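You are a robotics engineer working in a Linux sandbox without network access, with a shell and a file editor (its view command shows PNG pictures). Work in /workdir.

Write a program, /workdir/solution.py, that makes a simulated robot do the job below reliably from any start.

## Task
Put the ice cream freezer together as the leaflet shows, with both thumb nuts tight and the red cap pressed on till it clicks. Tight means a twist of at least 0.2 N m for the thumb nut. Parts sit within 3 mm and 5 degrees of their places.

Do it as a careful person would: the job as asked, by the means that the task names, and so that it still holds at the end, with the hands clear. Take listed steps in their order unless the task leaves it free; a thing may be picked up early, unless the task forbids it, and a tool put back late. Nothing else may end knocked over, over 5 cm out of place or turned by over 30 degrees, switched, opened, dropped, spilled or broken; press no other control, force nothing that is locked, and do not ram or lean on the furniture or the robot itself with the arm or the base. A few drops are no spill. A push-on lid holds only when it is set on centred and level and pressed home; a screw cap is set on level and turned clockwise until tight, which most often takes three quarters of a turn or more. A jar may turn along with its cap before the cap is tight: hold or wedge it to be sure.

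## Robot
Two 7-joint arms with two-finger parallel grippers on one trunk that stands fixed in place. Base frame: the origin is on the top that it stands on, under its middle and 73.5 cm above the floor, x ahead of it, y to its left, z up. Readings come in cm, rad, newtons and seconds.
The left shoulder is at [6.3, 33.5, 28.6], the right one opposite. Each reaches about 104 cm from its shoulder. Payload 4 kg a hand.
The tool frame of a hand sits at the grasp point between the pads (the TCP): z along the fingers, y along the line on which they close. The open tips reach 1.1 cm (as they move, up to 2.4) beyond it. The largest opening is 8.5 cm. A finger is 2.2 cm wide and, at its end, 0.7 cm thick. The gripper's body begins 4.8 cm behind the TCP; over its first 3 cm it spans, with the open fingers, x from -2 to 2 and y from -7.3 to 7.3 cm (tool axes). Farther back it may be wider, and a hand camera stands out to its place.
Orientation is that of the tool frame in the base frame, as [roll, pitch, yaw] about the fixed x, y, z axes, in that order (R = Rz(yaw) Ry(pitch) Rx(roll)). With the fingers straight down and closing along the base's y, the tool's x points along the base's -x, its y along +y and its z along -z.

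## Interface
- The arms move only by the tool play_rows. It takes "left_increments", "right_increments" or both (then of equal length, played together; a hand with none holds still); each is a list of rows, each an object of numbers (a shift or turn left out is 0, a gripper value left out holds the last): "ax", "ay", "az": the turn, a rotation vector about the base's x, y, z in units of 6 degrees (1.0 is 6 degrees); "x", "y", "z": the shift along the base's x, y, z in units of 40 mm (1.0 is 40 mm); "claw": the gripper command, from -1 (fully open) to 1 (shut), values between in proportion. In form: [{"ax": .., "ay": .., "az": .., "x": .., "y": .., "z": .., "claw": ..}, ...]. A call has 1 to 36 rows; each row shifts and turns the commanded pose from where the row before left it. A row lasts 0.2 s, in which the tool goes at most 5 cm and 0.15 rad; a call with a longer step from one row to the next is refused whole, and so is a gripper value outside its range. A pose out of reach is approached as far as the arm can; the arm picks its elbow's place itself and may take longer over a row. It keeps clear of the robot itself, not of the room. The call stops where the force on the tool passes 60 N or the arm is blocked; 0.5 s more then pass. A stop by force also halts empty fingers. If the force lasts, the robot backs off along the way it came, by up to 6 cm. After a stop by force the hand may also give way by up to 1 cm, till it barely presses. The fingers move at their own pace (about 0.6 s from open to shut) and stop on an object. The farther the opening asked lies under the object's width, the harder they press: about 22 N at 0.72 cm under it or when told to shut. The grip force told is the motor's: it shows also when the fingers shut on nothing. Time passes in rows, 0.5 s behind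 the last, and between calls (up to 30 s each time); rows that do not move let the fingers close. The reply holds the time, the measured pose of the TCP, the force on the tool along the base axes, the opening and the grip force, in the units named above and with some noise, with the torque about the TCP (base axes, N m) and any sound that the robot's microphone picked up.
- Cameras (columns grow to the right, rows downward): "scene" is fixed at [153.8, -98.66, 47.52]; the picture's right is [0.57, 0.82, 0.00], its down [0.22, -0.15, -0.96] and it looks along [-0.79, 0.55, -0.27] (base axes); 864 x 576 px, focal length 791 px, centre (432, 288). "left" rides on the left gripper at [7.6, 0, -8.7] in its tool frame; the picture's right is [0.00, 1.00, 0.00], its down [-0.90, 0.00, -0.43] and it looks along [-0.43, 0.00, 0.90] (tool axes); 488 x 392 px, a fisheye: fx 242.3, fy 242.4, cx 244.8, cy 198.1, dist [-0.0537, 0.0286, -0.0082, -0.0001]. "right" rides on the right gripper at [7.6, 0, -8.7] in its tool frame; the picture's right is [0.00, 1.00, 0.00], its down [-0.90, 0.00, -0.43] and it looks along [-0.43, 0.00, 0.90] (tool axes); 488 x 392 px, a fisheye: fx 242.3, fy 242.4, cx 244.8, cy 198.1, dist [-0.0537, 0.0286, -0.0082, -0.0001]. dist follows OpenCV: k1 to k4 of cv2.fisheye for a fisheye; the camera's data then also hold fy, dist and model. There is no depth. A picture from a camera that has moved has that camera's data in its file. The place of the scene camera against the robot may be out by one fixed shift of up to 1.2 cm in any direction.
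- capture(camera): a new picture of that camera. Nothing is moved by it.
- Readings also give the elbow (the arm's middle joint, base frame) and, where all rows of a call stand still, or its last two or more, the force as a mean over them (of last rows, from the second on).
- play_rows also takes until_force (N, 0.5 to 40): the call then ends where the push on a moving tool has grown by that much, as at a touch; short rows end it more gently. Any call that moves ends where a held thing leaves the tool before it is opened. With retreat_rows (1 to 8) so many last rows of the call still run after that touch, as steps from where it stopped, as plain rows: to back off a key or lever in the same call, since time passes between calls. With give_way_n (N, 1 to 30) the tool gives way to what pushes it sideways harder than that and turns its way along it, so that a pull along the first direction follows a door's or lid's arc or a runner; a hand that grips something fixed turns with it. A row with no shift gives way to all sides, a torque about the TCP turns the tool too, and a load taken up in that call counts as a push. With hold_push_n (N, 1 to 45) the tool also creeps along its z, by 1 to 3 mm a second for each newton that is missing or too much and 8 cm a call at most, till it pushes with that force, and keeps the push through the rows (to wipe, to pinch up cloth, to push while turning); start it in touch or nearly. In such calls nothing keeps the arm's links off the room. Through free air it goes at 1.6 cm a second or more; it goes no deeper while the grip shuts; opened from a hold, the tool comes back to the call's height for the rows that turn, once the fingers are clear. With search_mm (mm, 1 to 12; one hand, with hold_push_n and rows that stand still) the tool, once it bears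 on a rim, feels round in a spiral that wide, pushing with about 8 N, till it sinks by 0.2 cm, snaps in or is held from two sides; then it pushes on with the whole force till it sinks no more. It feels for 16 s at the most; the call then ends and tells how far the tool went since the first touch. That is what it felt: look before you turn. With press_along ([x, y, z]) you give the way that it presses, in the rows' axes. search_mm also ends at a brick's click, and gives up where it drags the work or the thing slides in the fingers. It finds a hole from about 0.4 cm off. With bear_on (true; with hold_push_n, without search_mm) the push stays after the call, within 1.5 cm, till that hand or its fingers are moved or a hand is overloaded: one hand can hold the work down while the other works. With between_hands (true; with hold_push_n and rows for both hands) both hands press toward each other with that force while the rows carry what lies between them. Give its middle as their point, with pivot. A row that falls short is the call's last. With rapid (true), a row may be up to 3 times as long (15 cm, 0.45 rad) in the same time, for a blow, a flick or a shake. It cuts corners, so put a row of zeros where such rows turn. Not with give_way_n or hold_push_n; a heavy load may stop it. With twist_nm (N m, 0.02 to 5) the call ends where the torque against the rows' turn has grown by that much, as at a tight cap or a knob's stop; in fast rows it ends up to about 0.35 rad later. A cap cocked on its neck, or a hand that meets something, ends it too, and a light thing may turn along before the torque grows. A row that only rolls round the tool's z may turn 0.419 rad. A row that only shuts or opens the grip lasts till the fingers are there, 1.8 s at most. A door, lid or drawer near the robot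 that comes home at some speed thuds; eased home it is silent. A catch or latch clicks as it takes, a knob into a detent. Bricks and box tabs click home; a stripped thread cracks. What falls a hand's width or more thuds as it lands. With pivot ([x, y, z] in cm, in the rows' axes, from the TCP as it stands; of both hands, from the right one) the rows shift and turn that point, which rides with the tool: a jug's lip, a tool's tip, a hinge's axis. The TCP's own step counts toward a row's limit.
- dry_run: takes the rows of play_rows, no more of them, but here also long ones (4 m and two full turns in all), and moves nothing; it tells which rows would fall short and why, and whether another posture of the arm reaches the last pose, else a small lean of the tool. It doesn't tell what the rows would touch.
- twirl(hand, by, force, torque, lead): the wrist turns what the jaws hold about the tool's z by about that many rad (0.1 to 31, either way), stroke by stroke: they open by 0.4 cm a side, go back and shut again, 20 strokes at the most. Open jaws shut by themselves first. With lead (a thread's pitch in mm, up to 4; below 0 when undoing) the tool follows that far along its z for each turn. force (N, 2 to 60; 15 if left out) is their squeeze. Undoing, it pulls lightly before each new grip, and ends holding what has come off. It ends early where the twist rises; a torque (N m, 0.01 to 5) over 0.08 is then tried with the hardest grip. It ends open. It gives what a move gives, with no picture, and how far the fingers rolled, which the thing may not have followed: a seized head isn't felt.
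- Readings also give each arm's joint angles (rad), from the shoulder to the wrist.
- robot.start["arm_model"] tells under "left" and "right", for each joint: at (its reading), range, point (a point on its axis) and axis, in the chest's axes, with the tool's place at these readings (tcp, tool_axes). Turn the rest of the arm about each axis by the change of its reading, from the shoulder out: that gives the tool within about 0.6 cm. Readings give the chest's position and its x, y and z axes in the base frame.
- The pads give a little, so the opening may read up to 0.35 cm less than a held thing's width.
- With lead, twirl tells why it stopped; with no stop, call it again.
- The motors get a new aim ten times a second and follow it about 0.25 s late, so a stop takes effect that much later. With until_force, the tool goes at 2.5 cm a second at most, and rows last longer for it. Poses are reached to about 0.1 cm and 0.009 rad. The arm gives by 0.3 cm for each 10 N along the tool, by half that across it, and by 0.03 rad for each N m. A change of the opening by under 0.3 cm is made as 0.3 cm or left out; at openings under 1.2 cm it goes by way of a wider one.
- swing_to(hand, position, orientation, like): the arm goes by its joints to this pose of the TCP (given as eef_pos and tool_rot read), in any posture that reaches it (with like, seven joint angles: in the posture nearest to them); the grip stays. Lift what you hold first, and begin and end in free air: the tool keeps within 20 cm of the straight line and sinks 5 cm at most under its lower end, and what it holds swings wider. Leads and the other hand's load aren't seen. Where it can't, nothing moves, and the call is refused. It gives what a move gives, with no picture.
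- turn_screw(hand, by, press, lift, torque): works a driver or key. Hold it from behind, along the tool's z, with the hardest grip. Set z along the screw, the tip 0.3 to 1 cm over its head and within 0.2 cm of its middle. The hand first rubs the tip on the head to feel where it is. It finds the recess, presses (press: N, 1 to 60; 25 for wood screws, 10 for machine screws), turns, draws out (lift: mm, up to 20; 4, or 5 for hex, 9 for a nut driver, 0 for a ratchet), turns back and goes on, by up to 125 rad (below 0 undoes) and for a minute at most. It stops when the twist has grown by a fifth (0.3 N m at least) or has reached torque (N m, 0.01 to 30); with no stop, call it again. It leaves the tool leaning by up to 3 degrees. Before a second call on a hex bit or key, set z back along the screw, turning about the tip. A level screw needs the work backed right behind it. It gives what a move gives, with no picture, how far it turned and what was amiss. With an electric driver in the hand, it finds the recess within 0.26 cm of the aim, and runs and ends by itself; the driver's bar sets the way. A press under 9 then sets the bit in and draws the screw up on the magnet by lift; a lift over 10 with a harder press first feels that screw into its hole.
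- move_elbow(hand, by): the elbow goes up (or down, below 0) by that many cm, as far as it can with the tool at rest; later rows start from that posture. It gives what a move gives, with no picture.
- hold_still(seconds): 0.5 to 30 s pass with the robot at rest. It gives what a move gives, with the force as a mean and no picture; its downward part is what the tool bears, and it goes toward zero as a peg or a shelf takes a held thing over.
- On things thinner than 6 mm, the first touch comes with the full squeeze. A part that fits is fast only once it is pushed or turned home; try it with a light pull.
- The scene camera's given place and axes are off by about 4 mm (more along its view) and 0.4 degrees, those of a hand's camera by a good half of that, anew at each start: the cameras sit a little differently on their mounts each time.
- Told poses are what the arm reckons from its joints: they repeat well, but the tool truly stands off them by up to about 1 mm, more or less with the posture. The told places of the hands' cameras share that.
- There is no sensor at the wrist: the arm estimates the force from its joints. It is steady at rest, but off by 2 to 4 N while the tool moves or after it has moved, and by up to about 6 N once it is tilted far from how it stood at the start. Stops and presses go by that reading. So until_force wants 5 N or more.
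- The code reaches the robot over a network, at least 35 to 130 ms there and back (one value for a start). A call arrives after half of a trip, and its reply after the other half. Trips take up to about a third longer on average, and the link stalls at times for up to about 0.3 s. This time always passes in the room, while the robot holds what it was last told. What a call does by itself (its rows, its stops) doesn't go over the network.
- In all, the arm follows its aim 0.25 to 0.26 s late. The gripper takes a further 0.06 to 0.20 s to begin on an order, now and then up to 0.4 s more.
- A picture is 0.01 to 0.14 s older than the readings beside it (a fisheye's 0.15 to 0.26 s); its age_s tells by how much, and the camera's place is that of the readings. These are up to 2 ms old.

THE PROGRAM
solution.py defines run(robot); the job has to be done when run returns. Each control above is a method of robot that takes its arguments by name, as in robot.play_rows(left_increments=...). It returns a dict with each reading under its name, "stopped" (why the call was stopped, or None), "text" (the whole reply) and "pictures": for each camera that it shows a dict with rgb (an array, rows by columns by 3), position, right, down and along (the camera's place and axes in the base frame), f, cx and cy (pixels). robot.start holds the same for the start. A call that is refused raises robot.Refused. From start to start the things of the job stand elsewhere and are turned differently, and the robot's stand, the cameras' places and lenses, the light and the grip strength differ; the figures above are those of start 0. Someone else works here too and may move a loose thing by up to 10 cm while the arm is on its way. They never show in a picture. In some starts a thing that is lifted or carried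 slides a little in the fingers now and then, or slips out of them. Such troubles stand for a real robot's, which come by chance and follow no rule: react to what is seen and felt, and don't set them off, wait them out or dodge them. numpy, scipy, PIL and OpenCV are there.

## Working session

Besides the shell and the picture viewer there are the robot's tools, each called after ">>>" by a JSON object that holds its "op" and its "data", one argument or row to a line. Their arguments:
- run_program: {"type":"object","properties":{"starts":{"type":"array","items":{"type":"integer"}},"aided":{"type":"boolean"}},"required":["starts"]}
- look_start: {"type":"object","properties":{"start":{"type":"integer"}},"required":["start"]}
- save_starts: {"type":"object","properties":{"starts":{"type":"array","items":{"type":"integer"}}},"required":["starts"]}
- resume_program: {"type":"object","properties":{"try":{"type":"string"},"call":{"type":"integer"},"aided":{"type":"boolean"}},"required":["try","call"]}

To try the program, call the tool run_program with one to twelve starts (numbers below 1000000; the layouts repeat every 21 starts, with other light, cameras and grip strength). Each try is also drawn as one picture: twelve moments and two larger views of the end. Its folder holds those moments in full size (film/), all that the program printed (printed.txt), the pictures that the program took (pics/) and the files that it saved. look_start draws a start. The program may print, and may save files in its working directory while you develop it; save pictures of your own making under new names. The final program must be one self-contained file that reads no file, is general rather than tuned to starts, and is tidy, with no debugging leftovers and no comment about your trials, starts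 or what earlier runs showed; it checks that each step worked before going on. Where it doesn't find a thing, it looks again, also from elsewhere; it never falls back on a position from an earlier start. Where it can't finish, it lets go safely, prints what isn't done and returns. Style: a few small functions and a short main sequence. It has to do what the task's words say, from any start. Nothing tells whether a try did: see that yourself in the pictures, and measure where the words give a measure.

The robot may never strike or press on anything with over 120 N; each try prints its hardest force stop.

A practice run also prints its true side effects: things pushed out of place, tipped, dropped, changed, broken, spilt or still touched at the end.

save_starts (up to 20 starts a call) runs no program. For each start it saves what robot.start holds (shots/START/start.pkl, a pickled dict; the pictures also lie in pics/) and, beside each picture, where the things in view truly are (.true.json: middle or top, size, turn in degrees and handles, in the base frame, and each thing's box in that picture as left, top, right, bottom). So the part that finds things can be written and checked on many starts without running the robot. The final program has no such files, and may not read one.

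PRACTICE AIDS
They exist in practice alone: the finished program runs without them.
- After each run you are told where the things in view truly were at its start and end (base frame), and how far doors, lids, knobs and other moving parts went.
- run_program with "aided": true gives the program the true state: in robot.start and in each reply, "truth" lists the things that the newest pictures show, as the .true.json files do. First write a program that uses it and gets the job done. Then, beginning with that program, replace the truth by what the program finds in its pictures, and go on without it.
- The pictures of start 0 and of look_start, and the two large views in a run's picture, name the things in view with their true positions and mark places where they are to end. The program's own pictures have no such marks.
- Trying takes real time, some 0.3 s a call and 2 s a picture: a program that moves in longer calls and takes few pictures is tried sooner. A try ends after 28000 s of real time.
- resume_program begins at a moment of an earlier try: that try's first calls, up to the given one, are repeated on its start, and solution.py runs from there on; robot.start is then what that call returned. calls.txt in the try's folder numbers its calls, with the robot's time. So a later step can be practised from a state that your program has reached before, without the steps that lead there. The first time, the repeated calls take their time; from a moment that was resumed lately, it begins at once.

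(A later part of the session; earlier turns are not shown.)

View /workdir/tmp/a.png

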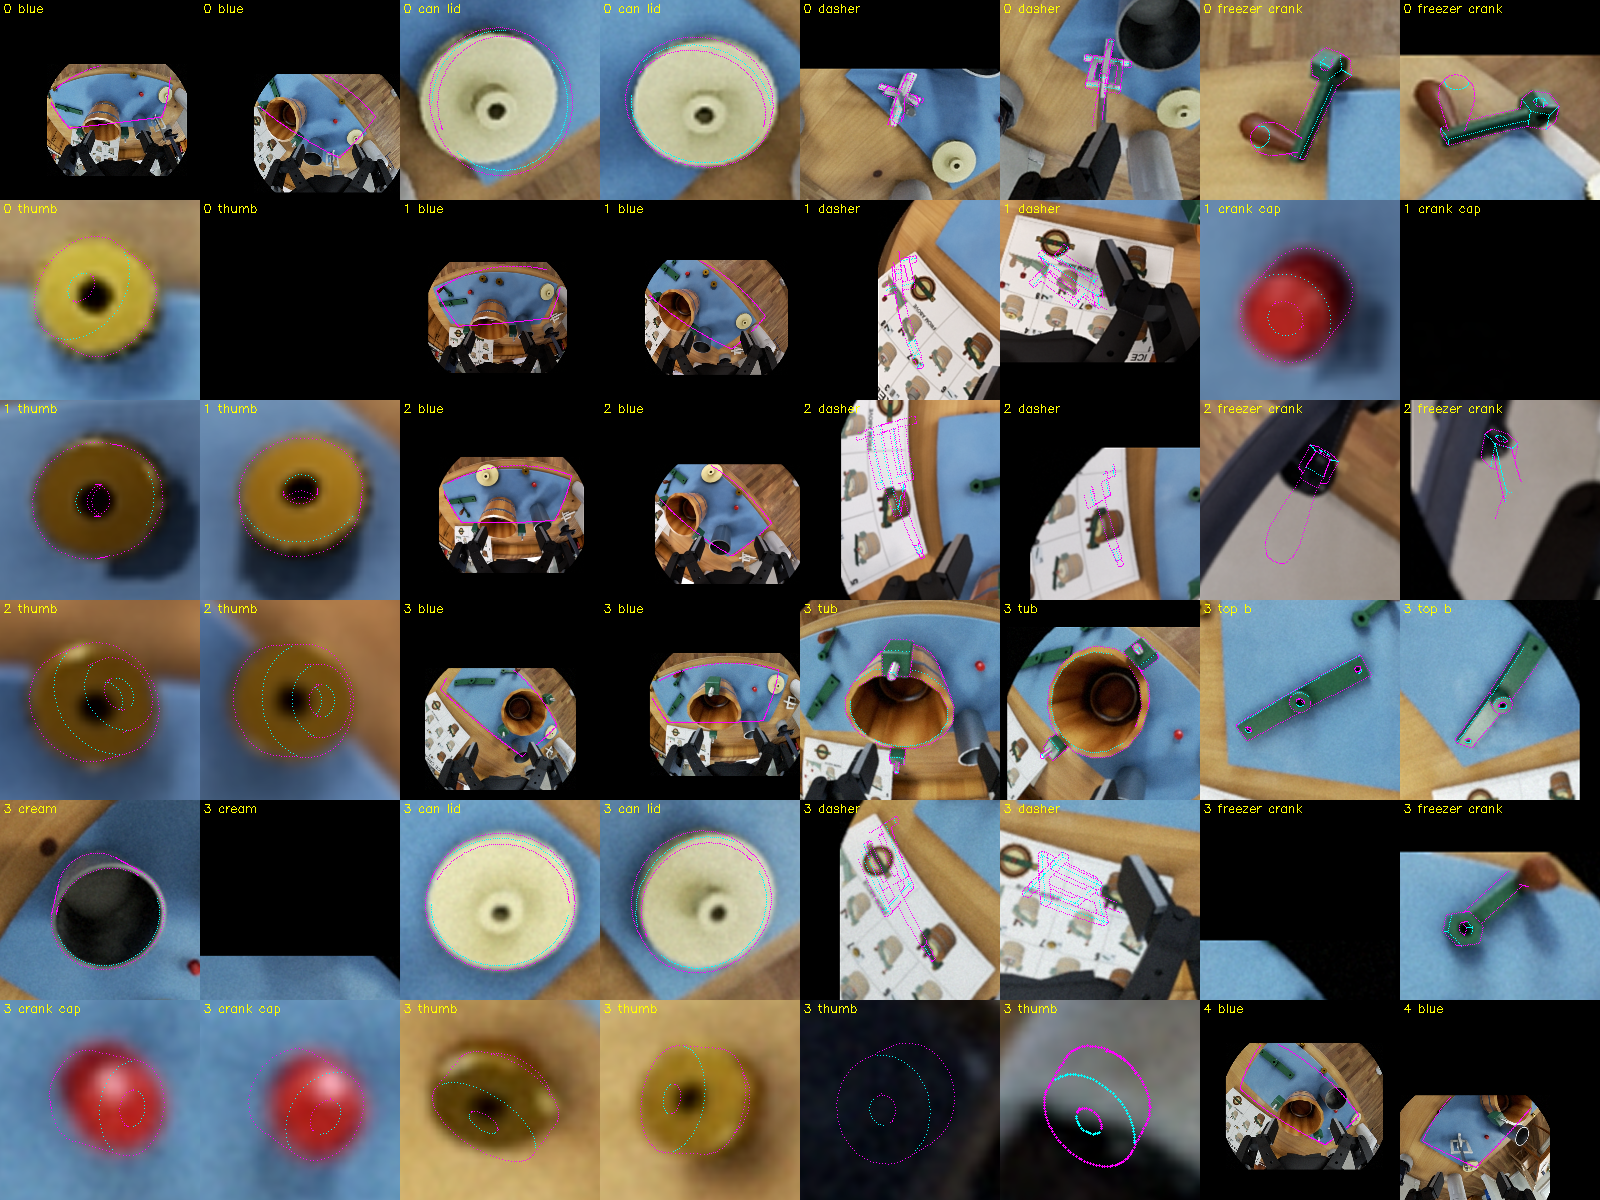

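```bash
cd /workdir; ls; ls src dev tools data; cat src/a_geometry.py src/b_parts.py
```

```text
data
dev
pics
runs
shots
solution.py
src
start0
tmp
tools
data:
0.pkl
1.pkl
18.pkl
19.pkl
2.pkl
20.pkl
3.pkl
4.pkl
6.pkl
7.pkl
8.pkl

dev:
__pycache__
collect.py
core.py
dimfit.py
dims.py
dv.py
lib0.py
vis.py

src:
a_geometry.py
b_parts.py
c_vision.py
d_arm.py
e_cell.py

tools:
ba.py
build.py
fit1.py
hand.py
mont.py
shots.py
show1.py
t1.py
t2.py
t3.py
table.py
"""Assemble the ice cream freezer with the right arm and its hand camera.

Every part is found by its colours, measured by fitting its edges in several
pictures, stood upright if need be, and lowered into place by sight and touch.
Lengths are in cm, angles in rad, and poses are 4 x 4 matrices in the base frame.
"""
from functools import cached_property, lru_cache
from itertools import islice, product

import cv2
import numpy as np
from scipy.spatial.transform import Rotation

X, Y, Z = np.eye(3)


class Trouble(Exception):
    """A step did not go as planned; the text says how."""


# ---------------------------------------------------------------- geometry

def unit(v):
    v = np.asarray(v, float)
    return v / np.maximum(np.linalg.norm(v, axis=-1, keepdims=True), 1e-12)


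def pose(place=(0, 0, 0), axes=np.eye(3)):
    """One pose or a stack of poses from places and rotation matrices."""
    place = np.asarray(place, float)
    T = np.zeros(np.broadcast_shapes(place.shape[:-1], axes.shape[:-2]) + (4, 4))
    T[..., :3, :3], T[..., :3, 3], T[..., 3, 3] = axes, place, 1
    return T


def turn(vector):
    """The pose that turns about the origin by a rotation vector."""
    return pose(axes=Rotation.from_rotvec(vector.reshape(-1, 3)).as_matrix().reshape(vector.shape + (3,)))


def nudge(step):
    """The pose for a shift and a rotation vector, given as six numbers."""
    return pose(step[..., :3]) @ turn(step[..., 3:])


def step_of(T):
    return np.concatenate([T[..., :3, 3], Rotation.from_matrix(T[..., :3, :3]).as_rotvec()], -1)


def inverse(T):
    return np.linalg.inv(T)


def apply(T, points):
    return points @ T[..., :3, :3].swapaxes(-1, -2) + T[..., None, :3, 3]


def tilt_of(T):
    return np.arccos(np.clip(T[..., 2, 2], -1, 1))


def yaw_of(T):
    return np.arctan2(T[..., 1, 0], T[..., 0, 0])


def level(T):
    """The pose turned upright by the shortest way."""
    axis = unit(np.cross(T[:3, 2], Z) + 1e-9 * T[:3, 0])
    return pose(T[:3, 3], (turn(axis * tilt_of(T)) @ T)[:3, :3])


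def line(start, end, count):
    """Poses along the straight way from one pose to another."""
    share = np.linspace(0, 1, count)[:, None]
    axes = (turn(share * step_of(end @ inverse(start))[3:]) @ start)[:, :3, :3]
    return pose(start[:3, 3] + share * (end - start)[:3, 3], axes)


def around(count, start=0.0):
    return start + 2 * np.pi * np.arange(count) / count


# ---------------------------------------------------------------- shapes

SAMPLES = 150
SIDES = np.array([(np.sqrt(1 - z * z) * np.cos(2.4 * k), np.sqrt(1 - z * z) * np.sin(2.4 * k), z)
                  for k, z in enumerate(np.linspace(-0.997, 0.997, 300))])


class Hull:
    """A convex body of one colour, spanned by level rings of corners."""

    def __init__(self, colour, rings):
        rings = np.array(rings, float)
        ends = np.broadcast_to(rings[[0, -1]].mean(1, keepdims=True), (2,) + rings.shape[1:])
        self.colour, self.grid = colour, np.concatenate([ends[:1], rings, ends[1:]])
        self.beside = np.roll(self.grid, -1, 1)
        self.normals = unit(np.cross(self.beside[1:] - self.grid[:-1], self.grid[1:] - self.beside[:-1]))
        planes = np.dstack([self.normals, -(self.normals * self.grid[1:]).sum(2)]).reshape(-1, 4)
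        self.planes = np.unique(planes.round(5), axis=0)

    def distance(self, points):
        return (points @ self.planes[:, :3].T + self.planes[:, 3]).max(-1)

    def crossing(self, starts, ways):
        """Where rays enter and leave the body; they miss it if they leave first."""
        slope = ways @ self.planes[:, :3].T + 1e-9
        at = -(starts @ self.planes[:, :3].T + self.planes[:, 3]) / slope
        return np.where(slope < 0, at, 0).max(1), np.where(slope > 0, at, np.inf).min(1)

    def edges(self, facing=1):
        """Each edge's two ends and the normals of its two faces; a bore's walls face inward."""
        normals = self.normals.copy()
        normals[1:-1] *= facing
        rims = self.grid[1:-1], self.beside[1:-1], normals[:-1], normals[1:]
        ribs = self.grid[1:-2], self.grid[2:-1], np.roll(normals, 1, 1)[1:-1], normals[1:-1]
        return np.concatenate([np.stack(kind, 2).reshape(-1, 4, 3) for kind in (rims, ribs)])

    def scatter(self, density, rng):
        """Points strewn evenly over the surface, and their normals."""
        a, b, c, d = self.grid[:-1], self.beside[:-1], self.beside[1:], self.grid[1:]
        corners = np.concatenate([np.stack(three, 2).reshape(-1, 3, 3) for three in ((a, b, c), (a, c, d))])
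        area = np.linalg.norm(np.cross(*(corners[:, 1:] - corners[:, :1]).swapaxes(0, 1)), axis=1).cumsum() / 2
        chosen = np.searchsorted(area, np.arange(0.5, area[-1] * density) / density)
        points = np.einsum("nk,nkd->nd", rng.dirichlet([1, 1, 1], len(chosen)), corners[chosen])
        return points, np.tile(self.normals.reshape(-1, 3), (2, 1))[chosen]


def lathe(colour, profile, sides=32, x=0.0, start=0.0):
    """A round or many-sided hull from (radius, height) pairs."""
    return Hull(colour, [[(x + r * np.cos(a), r * np.sin(a), z) for a in around(sides, start)] for r, z in profile])


def rod(colour, radius, bottom, top, **options):
    return lathe(colour, [(radius, bottom), (radius, top)], **options)


def box(colour, xs, ys, zs, lean=(0, 0)):
    """A box between pairs of bounds; lean shifts its top."""
    (x0, x1), (y0, y1) = sorted(xs), sorted(ys)
    ring = np.array([(x0, y0, 0), (x1, y0, 0), (x1, y1, 0), (x0, y1, 0)])
    return Hull(colour, [ring + (0, 0, zs[0]), ring + (*lean, zs[1])])


class Body:
    """Convex solids, each given as a Hull or as a pair of a Hull and its bore."""

    def __init__(self, *solids):
        self.solids = [solid if isinstance(solid, tuple) else (solid, None) for solid in solids]
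        self.corners = np.concatenate([hull.grid[1:-1].reshape(-1, 3) for hull, _ in self.solids])
        self.middle = (self.corners.min(0) + self.corners.max(0)) / 2
        self.radius = np.linalg.norm(self.corners - self.middle, axis=1).max()

    def distance(self, points):
        """How far points lie outside the material, at least; below zero inside it."""
        return np.min([np.maximum(hull.distance(points), -bore.distance(points)) if bore else hull.distance(points)
                       for hull, bore in self.solids], axis=0)

    def hides(self, points, eye):
        """Which points the body hides from an eye."""
        hidden = np.zeros(len(points), bool)
        for hull, bore in self.solids:
            enter, leave = hull.crossing(points, eye - points)
            hit = enter < np.minimum(leave, 1)
            if bore:
                free_from, free_to = bore.crossing(points, eye - points)
                hit &= (free_from > enter + 1e-4) | (free_to < np.minimum(leave, 1) - 1e-4)
            hidden |= hit
        return hidden


class Shape(Body):
    """A body with points along its edges and on its surface, to be matched with pictures."""

    def __init__(self, *solids):
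        super().__init__(*solids)
        self._trace_edges(spacing=np.clip(self.radius / 35, 0.1, 0.6))
        self._cover_surface(density=np.clip(150 / self.radius ** 2, 0.3, 30))
        self.cloud = np.concatenate([self.skin, self.edge[self.sharp][::2]])

    def _trace_edges(self, spacing):
        edges = np.concatenate([body.edges(facing) for hull, bore in self.solids
                                for body, facing in ((hull, 1), (bore, -1)) if body])
        counts = np.ceil(np.linalg.norm(edges[:, 1] - edges[:, 0], axis=1) / spacing).astype(int)
        share = np.concatenate([(np.arange(n) + 0.5) / n for n in counts])[:, None]
        start, end, left, right = np.repeat(edges, counts, axis=0).swapaxes(0, 1)
        points = start + share * (end - start)
        bare = self.distance(points + 0.04 * unit(left + right)) > 0
        self.edge, self.tangent = points[bare], unit(end - start)[bare]
        self.faces = np.stack([left, right])[:, bare]
        self.sharp = (left * right).sum(1)[bare] < 0.8

    def _cover_surface(self, density):
        rng, rows = np.random.default_rng(0), []
        for hull, bore in self.solids:
            for body, facing in ((hull, 1), (bore, -1)) if bore else ((hull, 1),):
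                points, normals = body.scatter(density, rng)
                rows.append(np.column_stack([points, facing * normals, np.full(len(points), body.colour)]))
        rows = rng.permutation(np.concatenate(rows))
        outside, inside = (self.distance(rows[:, :3] + side * rows[:, 3:6]) for side in (0.02, -0.02))
        rows = rows[(outside > 0) & (inside < 0)]
        self.skin, self.normal, self.colour = rows[:, :3], rows[:, 3:6], rows[:, 6].astype(int)
        self.area = len(rows) / density

    @cached_property
    def seen(self):
        """How much of each of the first surface points shows toward each of the SIDES."""
        points, normals = self.skin[:SAMPLES], self.normal[:SAMPLES]
        return np.array([(normals * unit(eye - points)).sum(1).clip(0) * ~self.hides(points + 0.02 * normals, eye)
                         for eye in self.middle + (20 + self.radius) * SIDES])

    @cached_property
    def main_colour(self):
        return np.bincount(self.colour[:SAMPLES], self.seen[SIDES[:, 2] > 0.85].sum(0)).argmax()


class Thing:
    """A shape with a name and a pose; the pose is None while it has not been found."""

    def __init__(self, name, shape, place=None):
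        self.name, self.shape, self.pose = name, shape, place

    @property
    def centre(self):
        return self.pose[:3] @ np.append(self.shape.middle, 1)

    def hides(self, points, eye):
        local = apply(inverse(self.pose), np.vstack([points, eye]))
        aside = np.cross(unit(local[:-1] - local[-1]), self.shape.middle - local[-1])
        hidden = np.linalg.norm(aside, axis=1) < self.shape.radius
        hidden[hidden] = self.shape.hides(local[:-1][hidden], local[-1])
        return hidden


# ---------------------------------------------------------------- the parts and the robot

BLUE, WOOD, PINE, GREEN, RED, BRASS, CREAM, STEEL, WHITE, BROWN, BLACK = range(11)
BOTH = (1, -1)
BOARD_TOP, STUD_X = 1.2, 9.9
HEXAGON = {"sides": 6, "start": np.pi / 2}


def paddle(half, top, across=False):
    """One open frame of the dasher, with its foot."""
    bars = [((-3.66, 3.66), (0, 0.78)), ((-half, half), (top - 0.78, top))]
    bars += [((side * half, side * (half - 0.78)), (0, top)) for side in BOTH]
    return [box(WHITE, *((span, (-0.38, 0.38))[::-1 if across else 1]), heights) for span, heights in bars]


BOARD = Shape(box(BLUE, (-36, 36), (-16.5, 16.5), (0, BOARD_TOP)))
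TUB = Shape((lathe(PINE, [(7.6, 0), (8.58, 13.05)], 16), lathe(PINE, [(6.8, 1.4), (7.66, 13.05)], 16)),
            *[box(GREEN, (side * 8.46, side * 11.34), (-1.42, 1.42), (10.9, 15.1)) for side in BOTH],
            *[rod(STEEL, 0.38, 15.1, 17.6, sides=16, x=side * STUD_X) for side in BOTH])
CAN = Shape((rod(STEEL, 4.32, 0, 12.2), rod(BLACK, 3.97, 0.4, 12.2)))
DASHER = Shape(rod(STEEL, 0.53, 0, 15.6, sides=16), rod(STEEL, 0.49, 15.6, 17.25, **HEXAGON),
               rod(STEEL, 0.34, 17.25, 18.2, sides=16), *paddle(3.66, 9.13), *paddle(2.39, 6.9, across=True))
LID = Shape((rod(CREAM, 4.77, 0, 1.09), rod(CREAM, 4.4, 0, 0.8)), (rod(CREAM, 1.37, 1.09, 2.3), rod(BLACK, 0.57, 1.09, 2.3)))
BRIDGE = Shape(*[(box(GREEN, (0, side * 11.3), (-1.6, 1.6), (0, 0.93)), rod(BLACK, 0.5, 0, 0.93, x=side * STUD_X))
                 for side in BOTH], (rod(GREEN, 1.52, 0.93, 2.2), rod(BLACK, 0.59, 0.93, 2.2)))
NUT = Shape(*[(rod(BRASS, radius, *heights), rod(BLACK, 0.37, *heights))
              for radius, heights in ((0.85, (0, 0.45)), (1.33, (0.45, 1.5)))])
CRANK = Shape((rod(GREEN, 1.26, 0, 1.74, **HEXAGON), rod(BLACK, 0.5, 0, 1.74, **HEXAGON)),
              box(GREEN, (1.0, 6.96), (-0.61, 0.61), (0, 0.7)),
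              lathe(BROWN, [(0.54, 0.7), (0.9, 2.8), (1.1, 4.2), (1.03, 5.1), (0.7, 5.7)], 24, x=6.1))
CAP = Shape((lathe(RED, [(0.98, 0), (0.98, 1.37), (0.59, 1.8)]), rod(RED, 0.38, 0, 1.0)))

LEAFLET_SIDE = Body(box(WHITE, (35, 115), (-1, 45), (0, 28), lean=(0, 10)))
MAST = Shape(box(BLACK, (-11, 8), (-4.5, 4.5), (0, 12)), box(BLACK, (-2.5, 2), (-2, 2), (10, 70), lean=(-11, 0)))
PEDESTAL = Shape(rod(WHITE, 4.8, 0, 22, sides=16), rod(WHITE, 6.5, 22, 34, sides=16))
CAMERA = np.array([7.6, 0, -8.7])
FULL_OPENING = 8.5


def tip_reach(opening):
    """How far the finger tips stand beyond the TCP; they swing on an arc."""
    return min(np.sqrt(5.715 ** 2 - (opening / 2 - 0.49) ** 2) - 3.2, 2.44)


@lru_cache(None)
def gripper_body(opening):
    """The fingers and the palm in the tool frame."""
    inner, tip = opening / 2, tip_reach(opening)
    finger = [(1.1, (inner, inner + 0.7), (tip - 3.75, tip)), (1.1, (inner + 0.7, inner + 1.25), (tip - 4.4, tip - 0.6)),
              (1.9, (inner, max(inner + 3.3, 6.3)), (-10, tip - 4))]
    return Body(*[box(BLACK, (-half, half), side * np.array(ys), zs) for half, ys, zs in finger for side in BOTH],
                box(BLACK, (-2, 2), (-4.2, 4.2), (-10, -4.8)))


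@lru_cache(None)
def hand_body(opening):
    """The gripper with its camera and the wrist behind it."""
    return Body(*gripper_body(opening).solids, box(BLACK, (-5.6, 9.7), (-2, 2), (-12, -8.3)),
                box(BLACK, (3.5, 8.5), (-4.5, 4.5), (-17.5, -12)),
                rod(WHITE, 4.0, -17, -10, sides=8), rod(WHITE, 5.2, -36, -17, sides=8))
```

```bash
cd /workdir; cat src/c_vision.py
```

```text
# ---------------------------------------------------------------- pictures

SHADES = {  # each colour as it runs from deep shade to glare, in RGB
    BLUE: [(35, 52, 75), (70, 100, 135), (91, 129, 168), (111, 154, 190), (160, 195, 225)],
    WOOD: [(70, 48, 28), (134, 96, 58), (165, 126, 78), (195, 158, 102), (222, 200, 165)],
    PINE: [(12, 3, 1), (50, 18, 4), (100, 52, 13), (141, 88, 35), (190, 135, 75)],
    GREEN: [(10, 29, 22), (30, 64, 46), (44, 90, 64), (67, 110, 88), (165, 190, 172)],
    RED: [(48, 7, 11), (92, 16, 18), (144, 26, 24), (175, 50, 48), (210, 125, 125)],
    BRASS: [(37, 29, 6), (78, 57, 9), (125, 94, 20), (200, 168, 55), (254, 252, 200)],
    CREAM: [(110, 104, 72), (154, 143, 102), (192, 186, 140), (215, 209, 163), (245, 240, 204)],
    STEEL: [(33, 41, 52), (50, 62, 78), (75, 84, 95), (110, 110, 112), (205, 205, 208)],
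    WHITE: [(85, 85, 85), (120, 120, 120), (152, 152, 150), (185, 186, 185), (235, 235, 233)],
    BROWN: [(26, 10, 7), (52, 23, 12), (89, 44, 23), (123, 68, 45), (165, 118, 98)],
    BLACK: [(2, 2, 2), (8, 8, 7), (16, 17, 16), (30, 31, 29), (60, 60, 57)],
}


@lru_cache(None)
def colour_evidence():
    """For each RGB value (in steps of 8), how much it speaks for each colour against board and table: -1 to 1.

    One more row at the end stands for pixels that tell nothing.
    """
    rgb = 8.0 * np.indices((32, 32, 32)).reshape(3, -1).T + 3.5
    to_tints = np.array([[0.4, 0.4, 0.4], [0.7, 0, -0.7], [0.9, -1.8, 0.9]]).T
    likeness = np.zeros((len(rgb), len(SHADES)))
    for colour, shades in SHADES.items():
        for shade in np.concatenate([np.linspace(a, b, 5) for a, b in zip(shades, shades[1:])]):
            spread = 5 + 0.06 * shade.mean()
            likeness[:, colour] += (1 + (((rgb - shade) @ to_tints / spread) ** 2).sum(1) / 6) ** -4.5 / spread ** 3
    ground = 2 * likeness[:, [BLUE, WOOD]].sum(1, keepdims=True) - 2 * likeness * np.isin(list(SHADES), (BLUE, WOOD)) + 2e-5
    return np.vstack([(likeness - ground) / (likeness + ground), np.zeros(len(SHADES))]).astype(np.float32)


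class View:
    """One picture of the hand's fisheye camera, with the hand as it stood in it."""

    def __init__(self, picture, hand, mount):
        axes = np.column_stack([picture["right"], picture["down"], picture["along"]])
        self.told, self.mount = pose(picture["position"], Rotation.from_matrix(axes).as_matrix()), mount
        self.focal, self.centre = np.array([picture["f"], picture["fy"]]), np.array([picture["cx"], picture["cy"]])
        self.lens, self.hand = np.append(picture["dist"][::-1], 1), hand
        self.image = cv2.GaussianBlur(picture["rgb"].astype(np.float32), (0, 0), 0.7)

    @property
    def camera(self):
        return self.told @ self.mount

    @property
    def eye(self):
        return self.camera[:3, 3]

    def pixels(self, local):
        aside = np.maximum(np.hypot(local[..., 0], local[..., 1]), 1e-9)
        angle = np.minimum(np.arctan2(aside, local[..., 2]), 1.4)
        return local[..., :2] * (angle * np.polyval(self.lens, angle ** 2) / aside)[..., None] * self.focal + self.centre

    def project(self, points, T=np.eye(4)):
        """The pixels of points that are given in the frame T."""
        return self.pixels(apply(inverse(self.camera) @ T, points))

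    def shows(self, pixels):
        inside = (pixels > 4).all(-1) & (pixels < np.array(self.image.shape[1::-1]) - 5).all(-1)
        return inside & (np.linalg.norm((pixels - self.centre) / self.focal, axis=-1) < 1)

    def colour_codes(self, known):
        """Each pixel's row in colour_evidence, with the hand and the known things blanked out."""
        blank = np.uint8(~self.shows(np.dstack(np.indices(self.image.shape[:2])[::-1])))
        for thing in (self.hand, *known):
            for hull, _ in thing.shape.solids:
                ends = hull.edges()[:, :2]
                pixels = self.project(np.linspace(ends[:, 0], ends[:, 1], 5).reshape(-1, 3), thing.pose)
                if self.shows(pixels).any():
                    cv2.fillConvexPoly(blank, cv2.convexHull(np.int32(pixels.round())), 1)
        return np.where(cv2.dilate(blank, None), -1, self.image.astype(int) // 8 @ [1024, 32, 1])

    def nearest_edges(self, pixels, across, reach):
        """How far across from some pixels the picture has its edge, and how clear that is (0 to 1)."""
        steps, along = np.arange(-reach - 1, reach + 1.01, 0.5), across[:, ::-1] * [1, -1]
        strips = [(pixels + side * along)[:, None] + steps[:, None] * across[:, None] for side in (-1, 0, 1)]
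        profile = np.mean([cv2.remap(self.image, strip.astype(np.float32), None, cv2.INTER_CUBIC) for strip in strips], 0)
        slope = np.linalg.norm(profile[:, 2:] - profile[:, :-2], axis=2)
        before, here, after, steps = slope[:, :-2], slope[:, 1:-1], slope[:, 2:], steps[2:-2]
        merit = ((here >= before) & (here > after)) * np.sqrt(here) * np.exp(-(steps / reach) ** 2)
        best = np.arange(len(pixels)), merit.argmax(1)
        offsets = steps[best[1]] + 0.25 * (before - after)[best] / np.minimum((before - 2 * here + after)[best], -1e-6)
        return np.where(merit[best] > 0, offsets, reach), np.clip((here[best] - 3) / 12, 0, 1) * (merit[best] > 0)


def outline(shape, T, view, others):
    """Which edge points of a shape a view shows, and how much each counts: the contour most."""
    eye = apply(inverse(T), view.eye[None])[0]
    left, right = (shape.faces * unit(eye - shape.edge)).sum(2)
    chosen = np.flatnonzero((left * right < 0) | (shape.sharp & (np.minimum(left, right) > 0.15)))
    chosen = chosen[view.shows(view.project(shape.edge[chosen], T))]
    points = shape.edge[chosen] + 0.04 * unit(shape.faces[:, chosen].sum(0))
    hidden = shape.hides(points, eye)
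    for other in (view.hand, *others):
        hidden |= other.hides(apply(T, points), view.eye)
    chosen = chosen[~hidden]
    return chosen, np.where((left * right)[chosen] < 0, 1, 0.3)


def edge_misfit(shape, T, view, chosen, reach):
    """The picture's edges against the shape's: offsets in pixels, clearness, and their change with a nudge of T."""
    points = shape.edge[chosen]
    pixels = view.project(points, T)
    slopes = np.stack([view.project(points + 0.01 * axis, T) - pixels for axis in np.eye(3)], 1) / 0.01
    across = unit(np.einsum("nk,nkd->nd", shape.tangent[chosen], slopes))[:, ::-1] * [1, -1]
    by_shift = np.einsum("nkd,nd->nk", slopes, across)
    return *view.nearest_edges(pixels, across, reach), np.hstack([by_shift, np.cross(points, by_shift)])


def refine(shape, T, views, others, doubt, reaches=(4, 3, 2, 1.5, 1.5), calibrate=False):
    """Fit a pose to the edges in some views, staying within its doubt (six numbers in its own frame).

    Returns the pose and the share of its outline that lies on edges. With calibrate, the camera's mount is fitted too.
    """
    stiffness = np.diag(np.append(doubt, [0.25, 0.25, 0.5, 0.004, 0.004, 0.004] if calibrate else [1e-6] * 6) ** -2.0)
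    start, share = T, 0.0
    for count, reach in enumerate(reaches):
        if count % 2 == 0:
            outlines = [outline(shape, T, view, others) for view in views]
        gone = np.append(step_of(inverse(start) @ T), step_of(views[0].mount) * calibrate)
        matrix, pull, matched, total = stiffness.copy(), -stiffness @ gone, 0.0, 20.0
        for view, (chosen, counts) in zip(views, outlines):
            if len(chosen):
                offsets, clearness, slopes = edge_misfit(shape, T, view, chosen, reach)
                slopes = np.hstack([slopes, -slopes @ step_change(inverse(T) @ view.camera)])
                weights = 2 * counts * clearness / (1 + (3 * offsets / reach) ** 2) ** 2
                matrix, pull = matrix + slopes.T * weights @ slopes, pull + slopes.T * weights @ offsets
                matched, total = matched + counts * clearness @ np.exp(-offsets ** 2), total + counts.sum()
        step, share = np.linalg.solve(matrix, pull), matched / total
        T = T @ nudge(step[:6])
        if calibrate:
            views[0].mount[:] = views[0].mount @ nudge(step[6:])
    return T, share


def step_change(T):
    """The matrix that carries a small nudge from the frame T into the frame that T is given in."""
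    axes = T[:3, :3]
    return np.block([[axes, np.cross(T[:3, 3], axes, axis=0)], [np.zeros((3, 3)), axes]])


# ---------------------------------------------------------------- finding a shape in pictures

class Search:
    """Looks for a shape in some views: by its colours first, then by its edges."""

    def __init__(self, shape, views, known, board):
        self.shape, self.views, self.known, self.board = shape, views, known, board
        self.codes = [view.colour_codes(known) for view in views]
        self.rng = np.random.default_rng(len(views))

    def evidence(self, points, poses, colours):
        """For each view, how well its pixels agree with the colours of points, and how near these are."""
        for view, codes in zip(self.views, self.codes):
            local = apply(inverse(view.camera) @ poses, points)
            column, row = np.moveaxis((view.pixels(local) + 0.5).astype(int), -1, 0)
            found = codes[row.clip(0, len(codes) - 1), column.clip(0, codes.shape[1] - 1)]
            yield colour_evidence()[found, colours], 900 / np.einsum("...k,...k", local, local).clip(100)

    def merit(self, poses, count=SAMPLES):
        """How much of the pictures the shape at each pose covers with the right colours, less the wrong."""
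        shape, total = self.shape, 0
        centres = apply(poses, shape.middle[None])[:, 0]
        for view, (agreement, nearness) in zip(self.views, self.evidence(shape.skin[:count], poses, shape.colour[:count])):
            side = (np.einsum("nk,nkd->nd", view.eye - centres, poses[:, :3, :3]) @ SIDES.T).argmax(1)
            total = total + (agreement * nearness * shape.seen[side, :count]).mean(1)
        return total

    def settle(self, poses, aloft):
        """The poses, set down on the board or the table; a share of them may stay aloft."""
        corners = apply(poses, self.shape.corners[::1 + len(self.shape.corners) // 70])
        lift = (ground_height(self.board, corners) - corners[..., 2]).max(-1)
        return pose(np.where(self.rng.random(lift.shape) < aloft, lift.clip(0), lift)[..., None] * Z) @ poses

    def seeds(self, low, high, loose):
        """Poses strewn over those places between two corners that show the shape's main colour."""
        shape, rng, count = self.shape, self.rng, 3000
        points = rng.uniform(low, high, (int(np.clip(30 * np.prod(high - low) / shape.area, 10000, 100000)), 3))
        votes = sum(agreement for agreement, _ in self.evidence(points, pose(), shape.main_colour))
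        spots = rng.choice(points[np.argsort(-votes)[:len(points) // 100]], count)
        lying = rng.random((count, 1, 1)) < 0.6 * loose
        poses = np.where(lying, pose(axes=Rotation.random(count, rng).as_matrix()), turn(rng.uniform(0, 7, (count, 1)) * Z))
        poses = pose(spots) @ poses @ pose(-rng.choice(shape.skin[shape.colour == shape.main_colour], count))
        return self.settle(poses, 0.3 * loose)

    def improve(self, poses, scale, loose):
        """For each pose, the best of some random changes to it."""
        shape, size = self.shape, (len(poses), 24, 6)
        steps = self.rng.normal(size=size) * self.rng.random(size) ** 2 * scale * [*[shape.radius ** 0.7] * 3, loose, loose, 1]
        changed = self.settle(poses[:, None] @ pose(shape.middle) @ nudge(steps) @ pose(-shape.middle), 0.4 * loose)
        changed[:, 0] = poses
        merits = self.merit(changed.reshape(-1, 4, 4)).reshape(size[:2])
        return changed[np.arange(len(poses)), merits.argmax(1)], merits.max(1)

    def best(self, low, high, loose):
        """The likeliest pose between two corners, and how well it fits (0 to 1). What is loose may lie any way up."""
        poses = self.seeds(np.array(low, float), np.array(high, float), loose)
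        merits = self.merit(poses, SAMPLES // 3)
        for keep, scale in zip((60, 60, 40, 30, 24, 20, 16, 12, 12, 12), np.geomspace(0.9, 0.12, 10)):
            poses, merits = self.improve(poses[np.argsort(-merits)[:keep]], scale, loose)
        doubt = [0.5, 0.5, 0.5, *[0.2 if loose else 1e-3] * 2, 0.2]
        fits = [refine(self.shape, T, self.views, self.known, doubt) for T in poses[np.argsort(-merits)[:8]]]
        fill = self.merit(np.array([T for T, _ in fits])) / merits.max()
        return max(((T, share * min(part, 1)) for (T, share), part in zip(fits, fill)), key=lambda fit: fit[1]), merits.max()


def ground_height(board, points):
    """The height of the board or the bare table under points."""
    if board.pose is None:
        return 0 * points[..., 2]
    return BOARD_TOP * (np.abs(apply(inverse(board.pose), points))[..., :2] < BOARD.corners.max(0)[:2]).all(-1)
```

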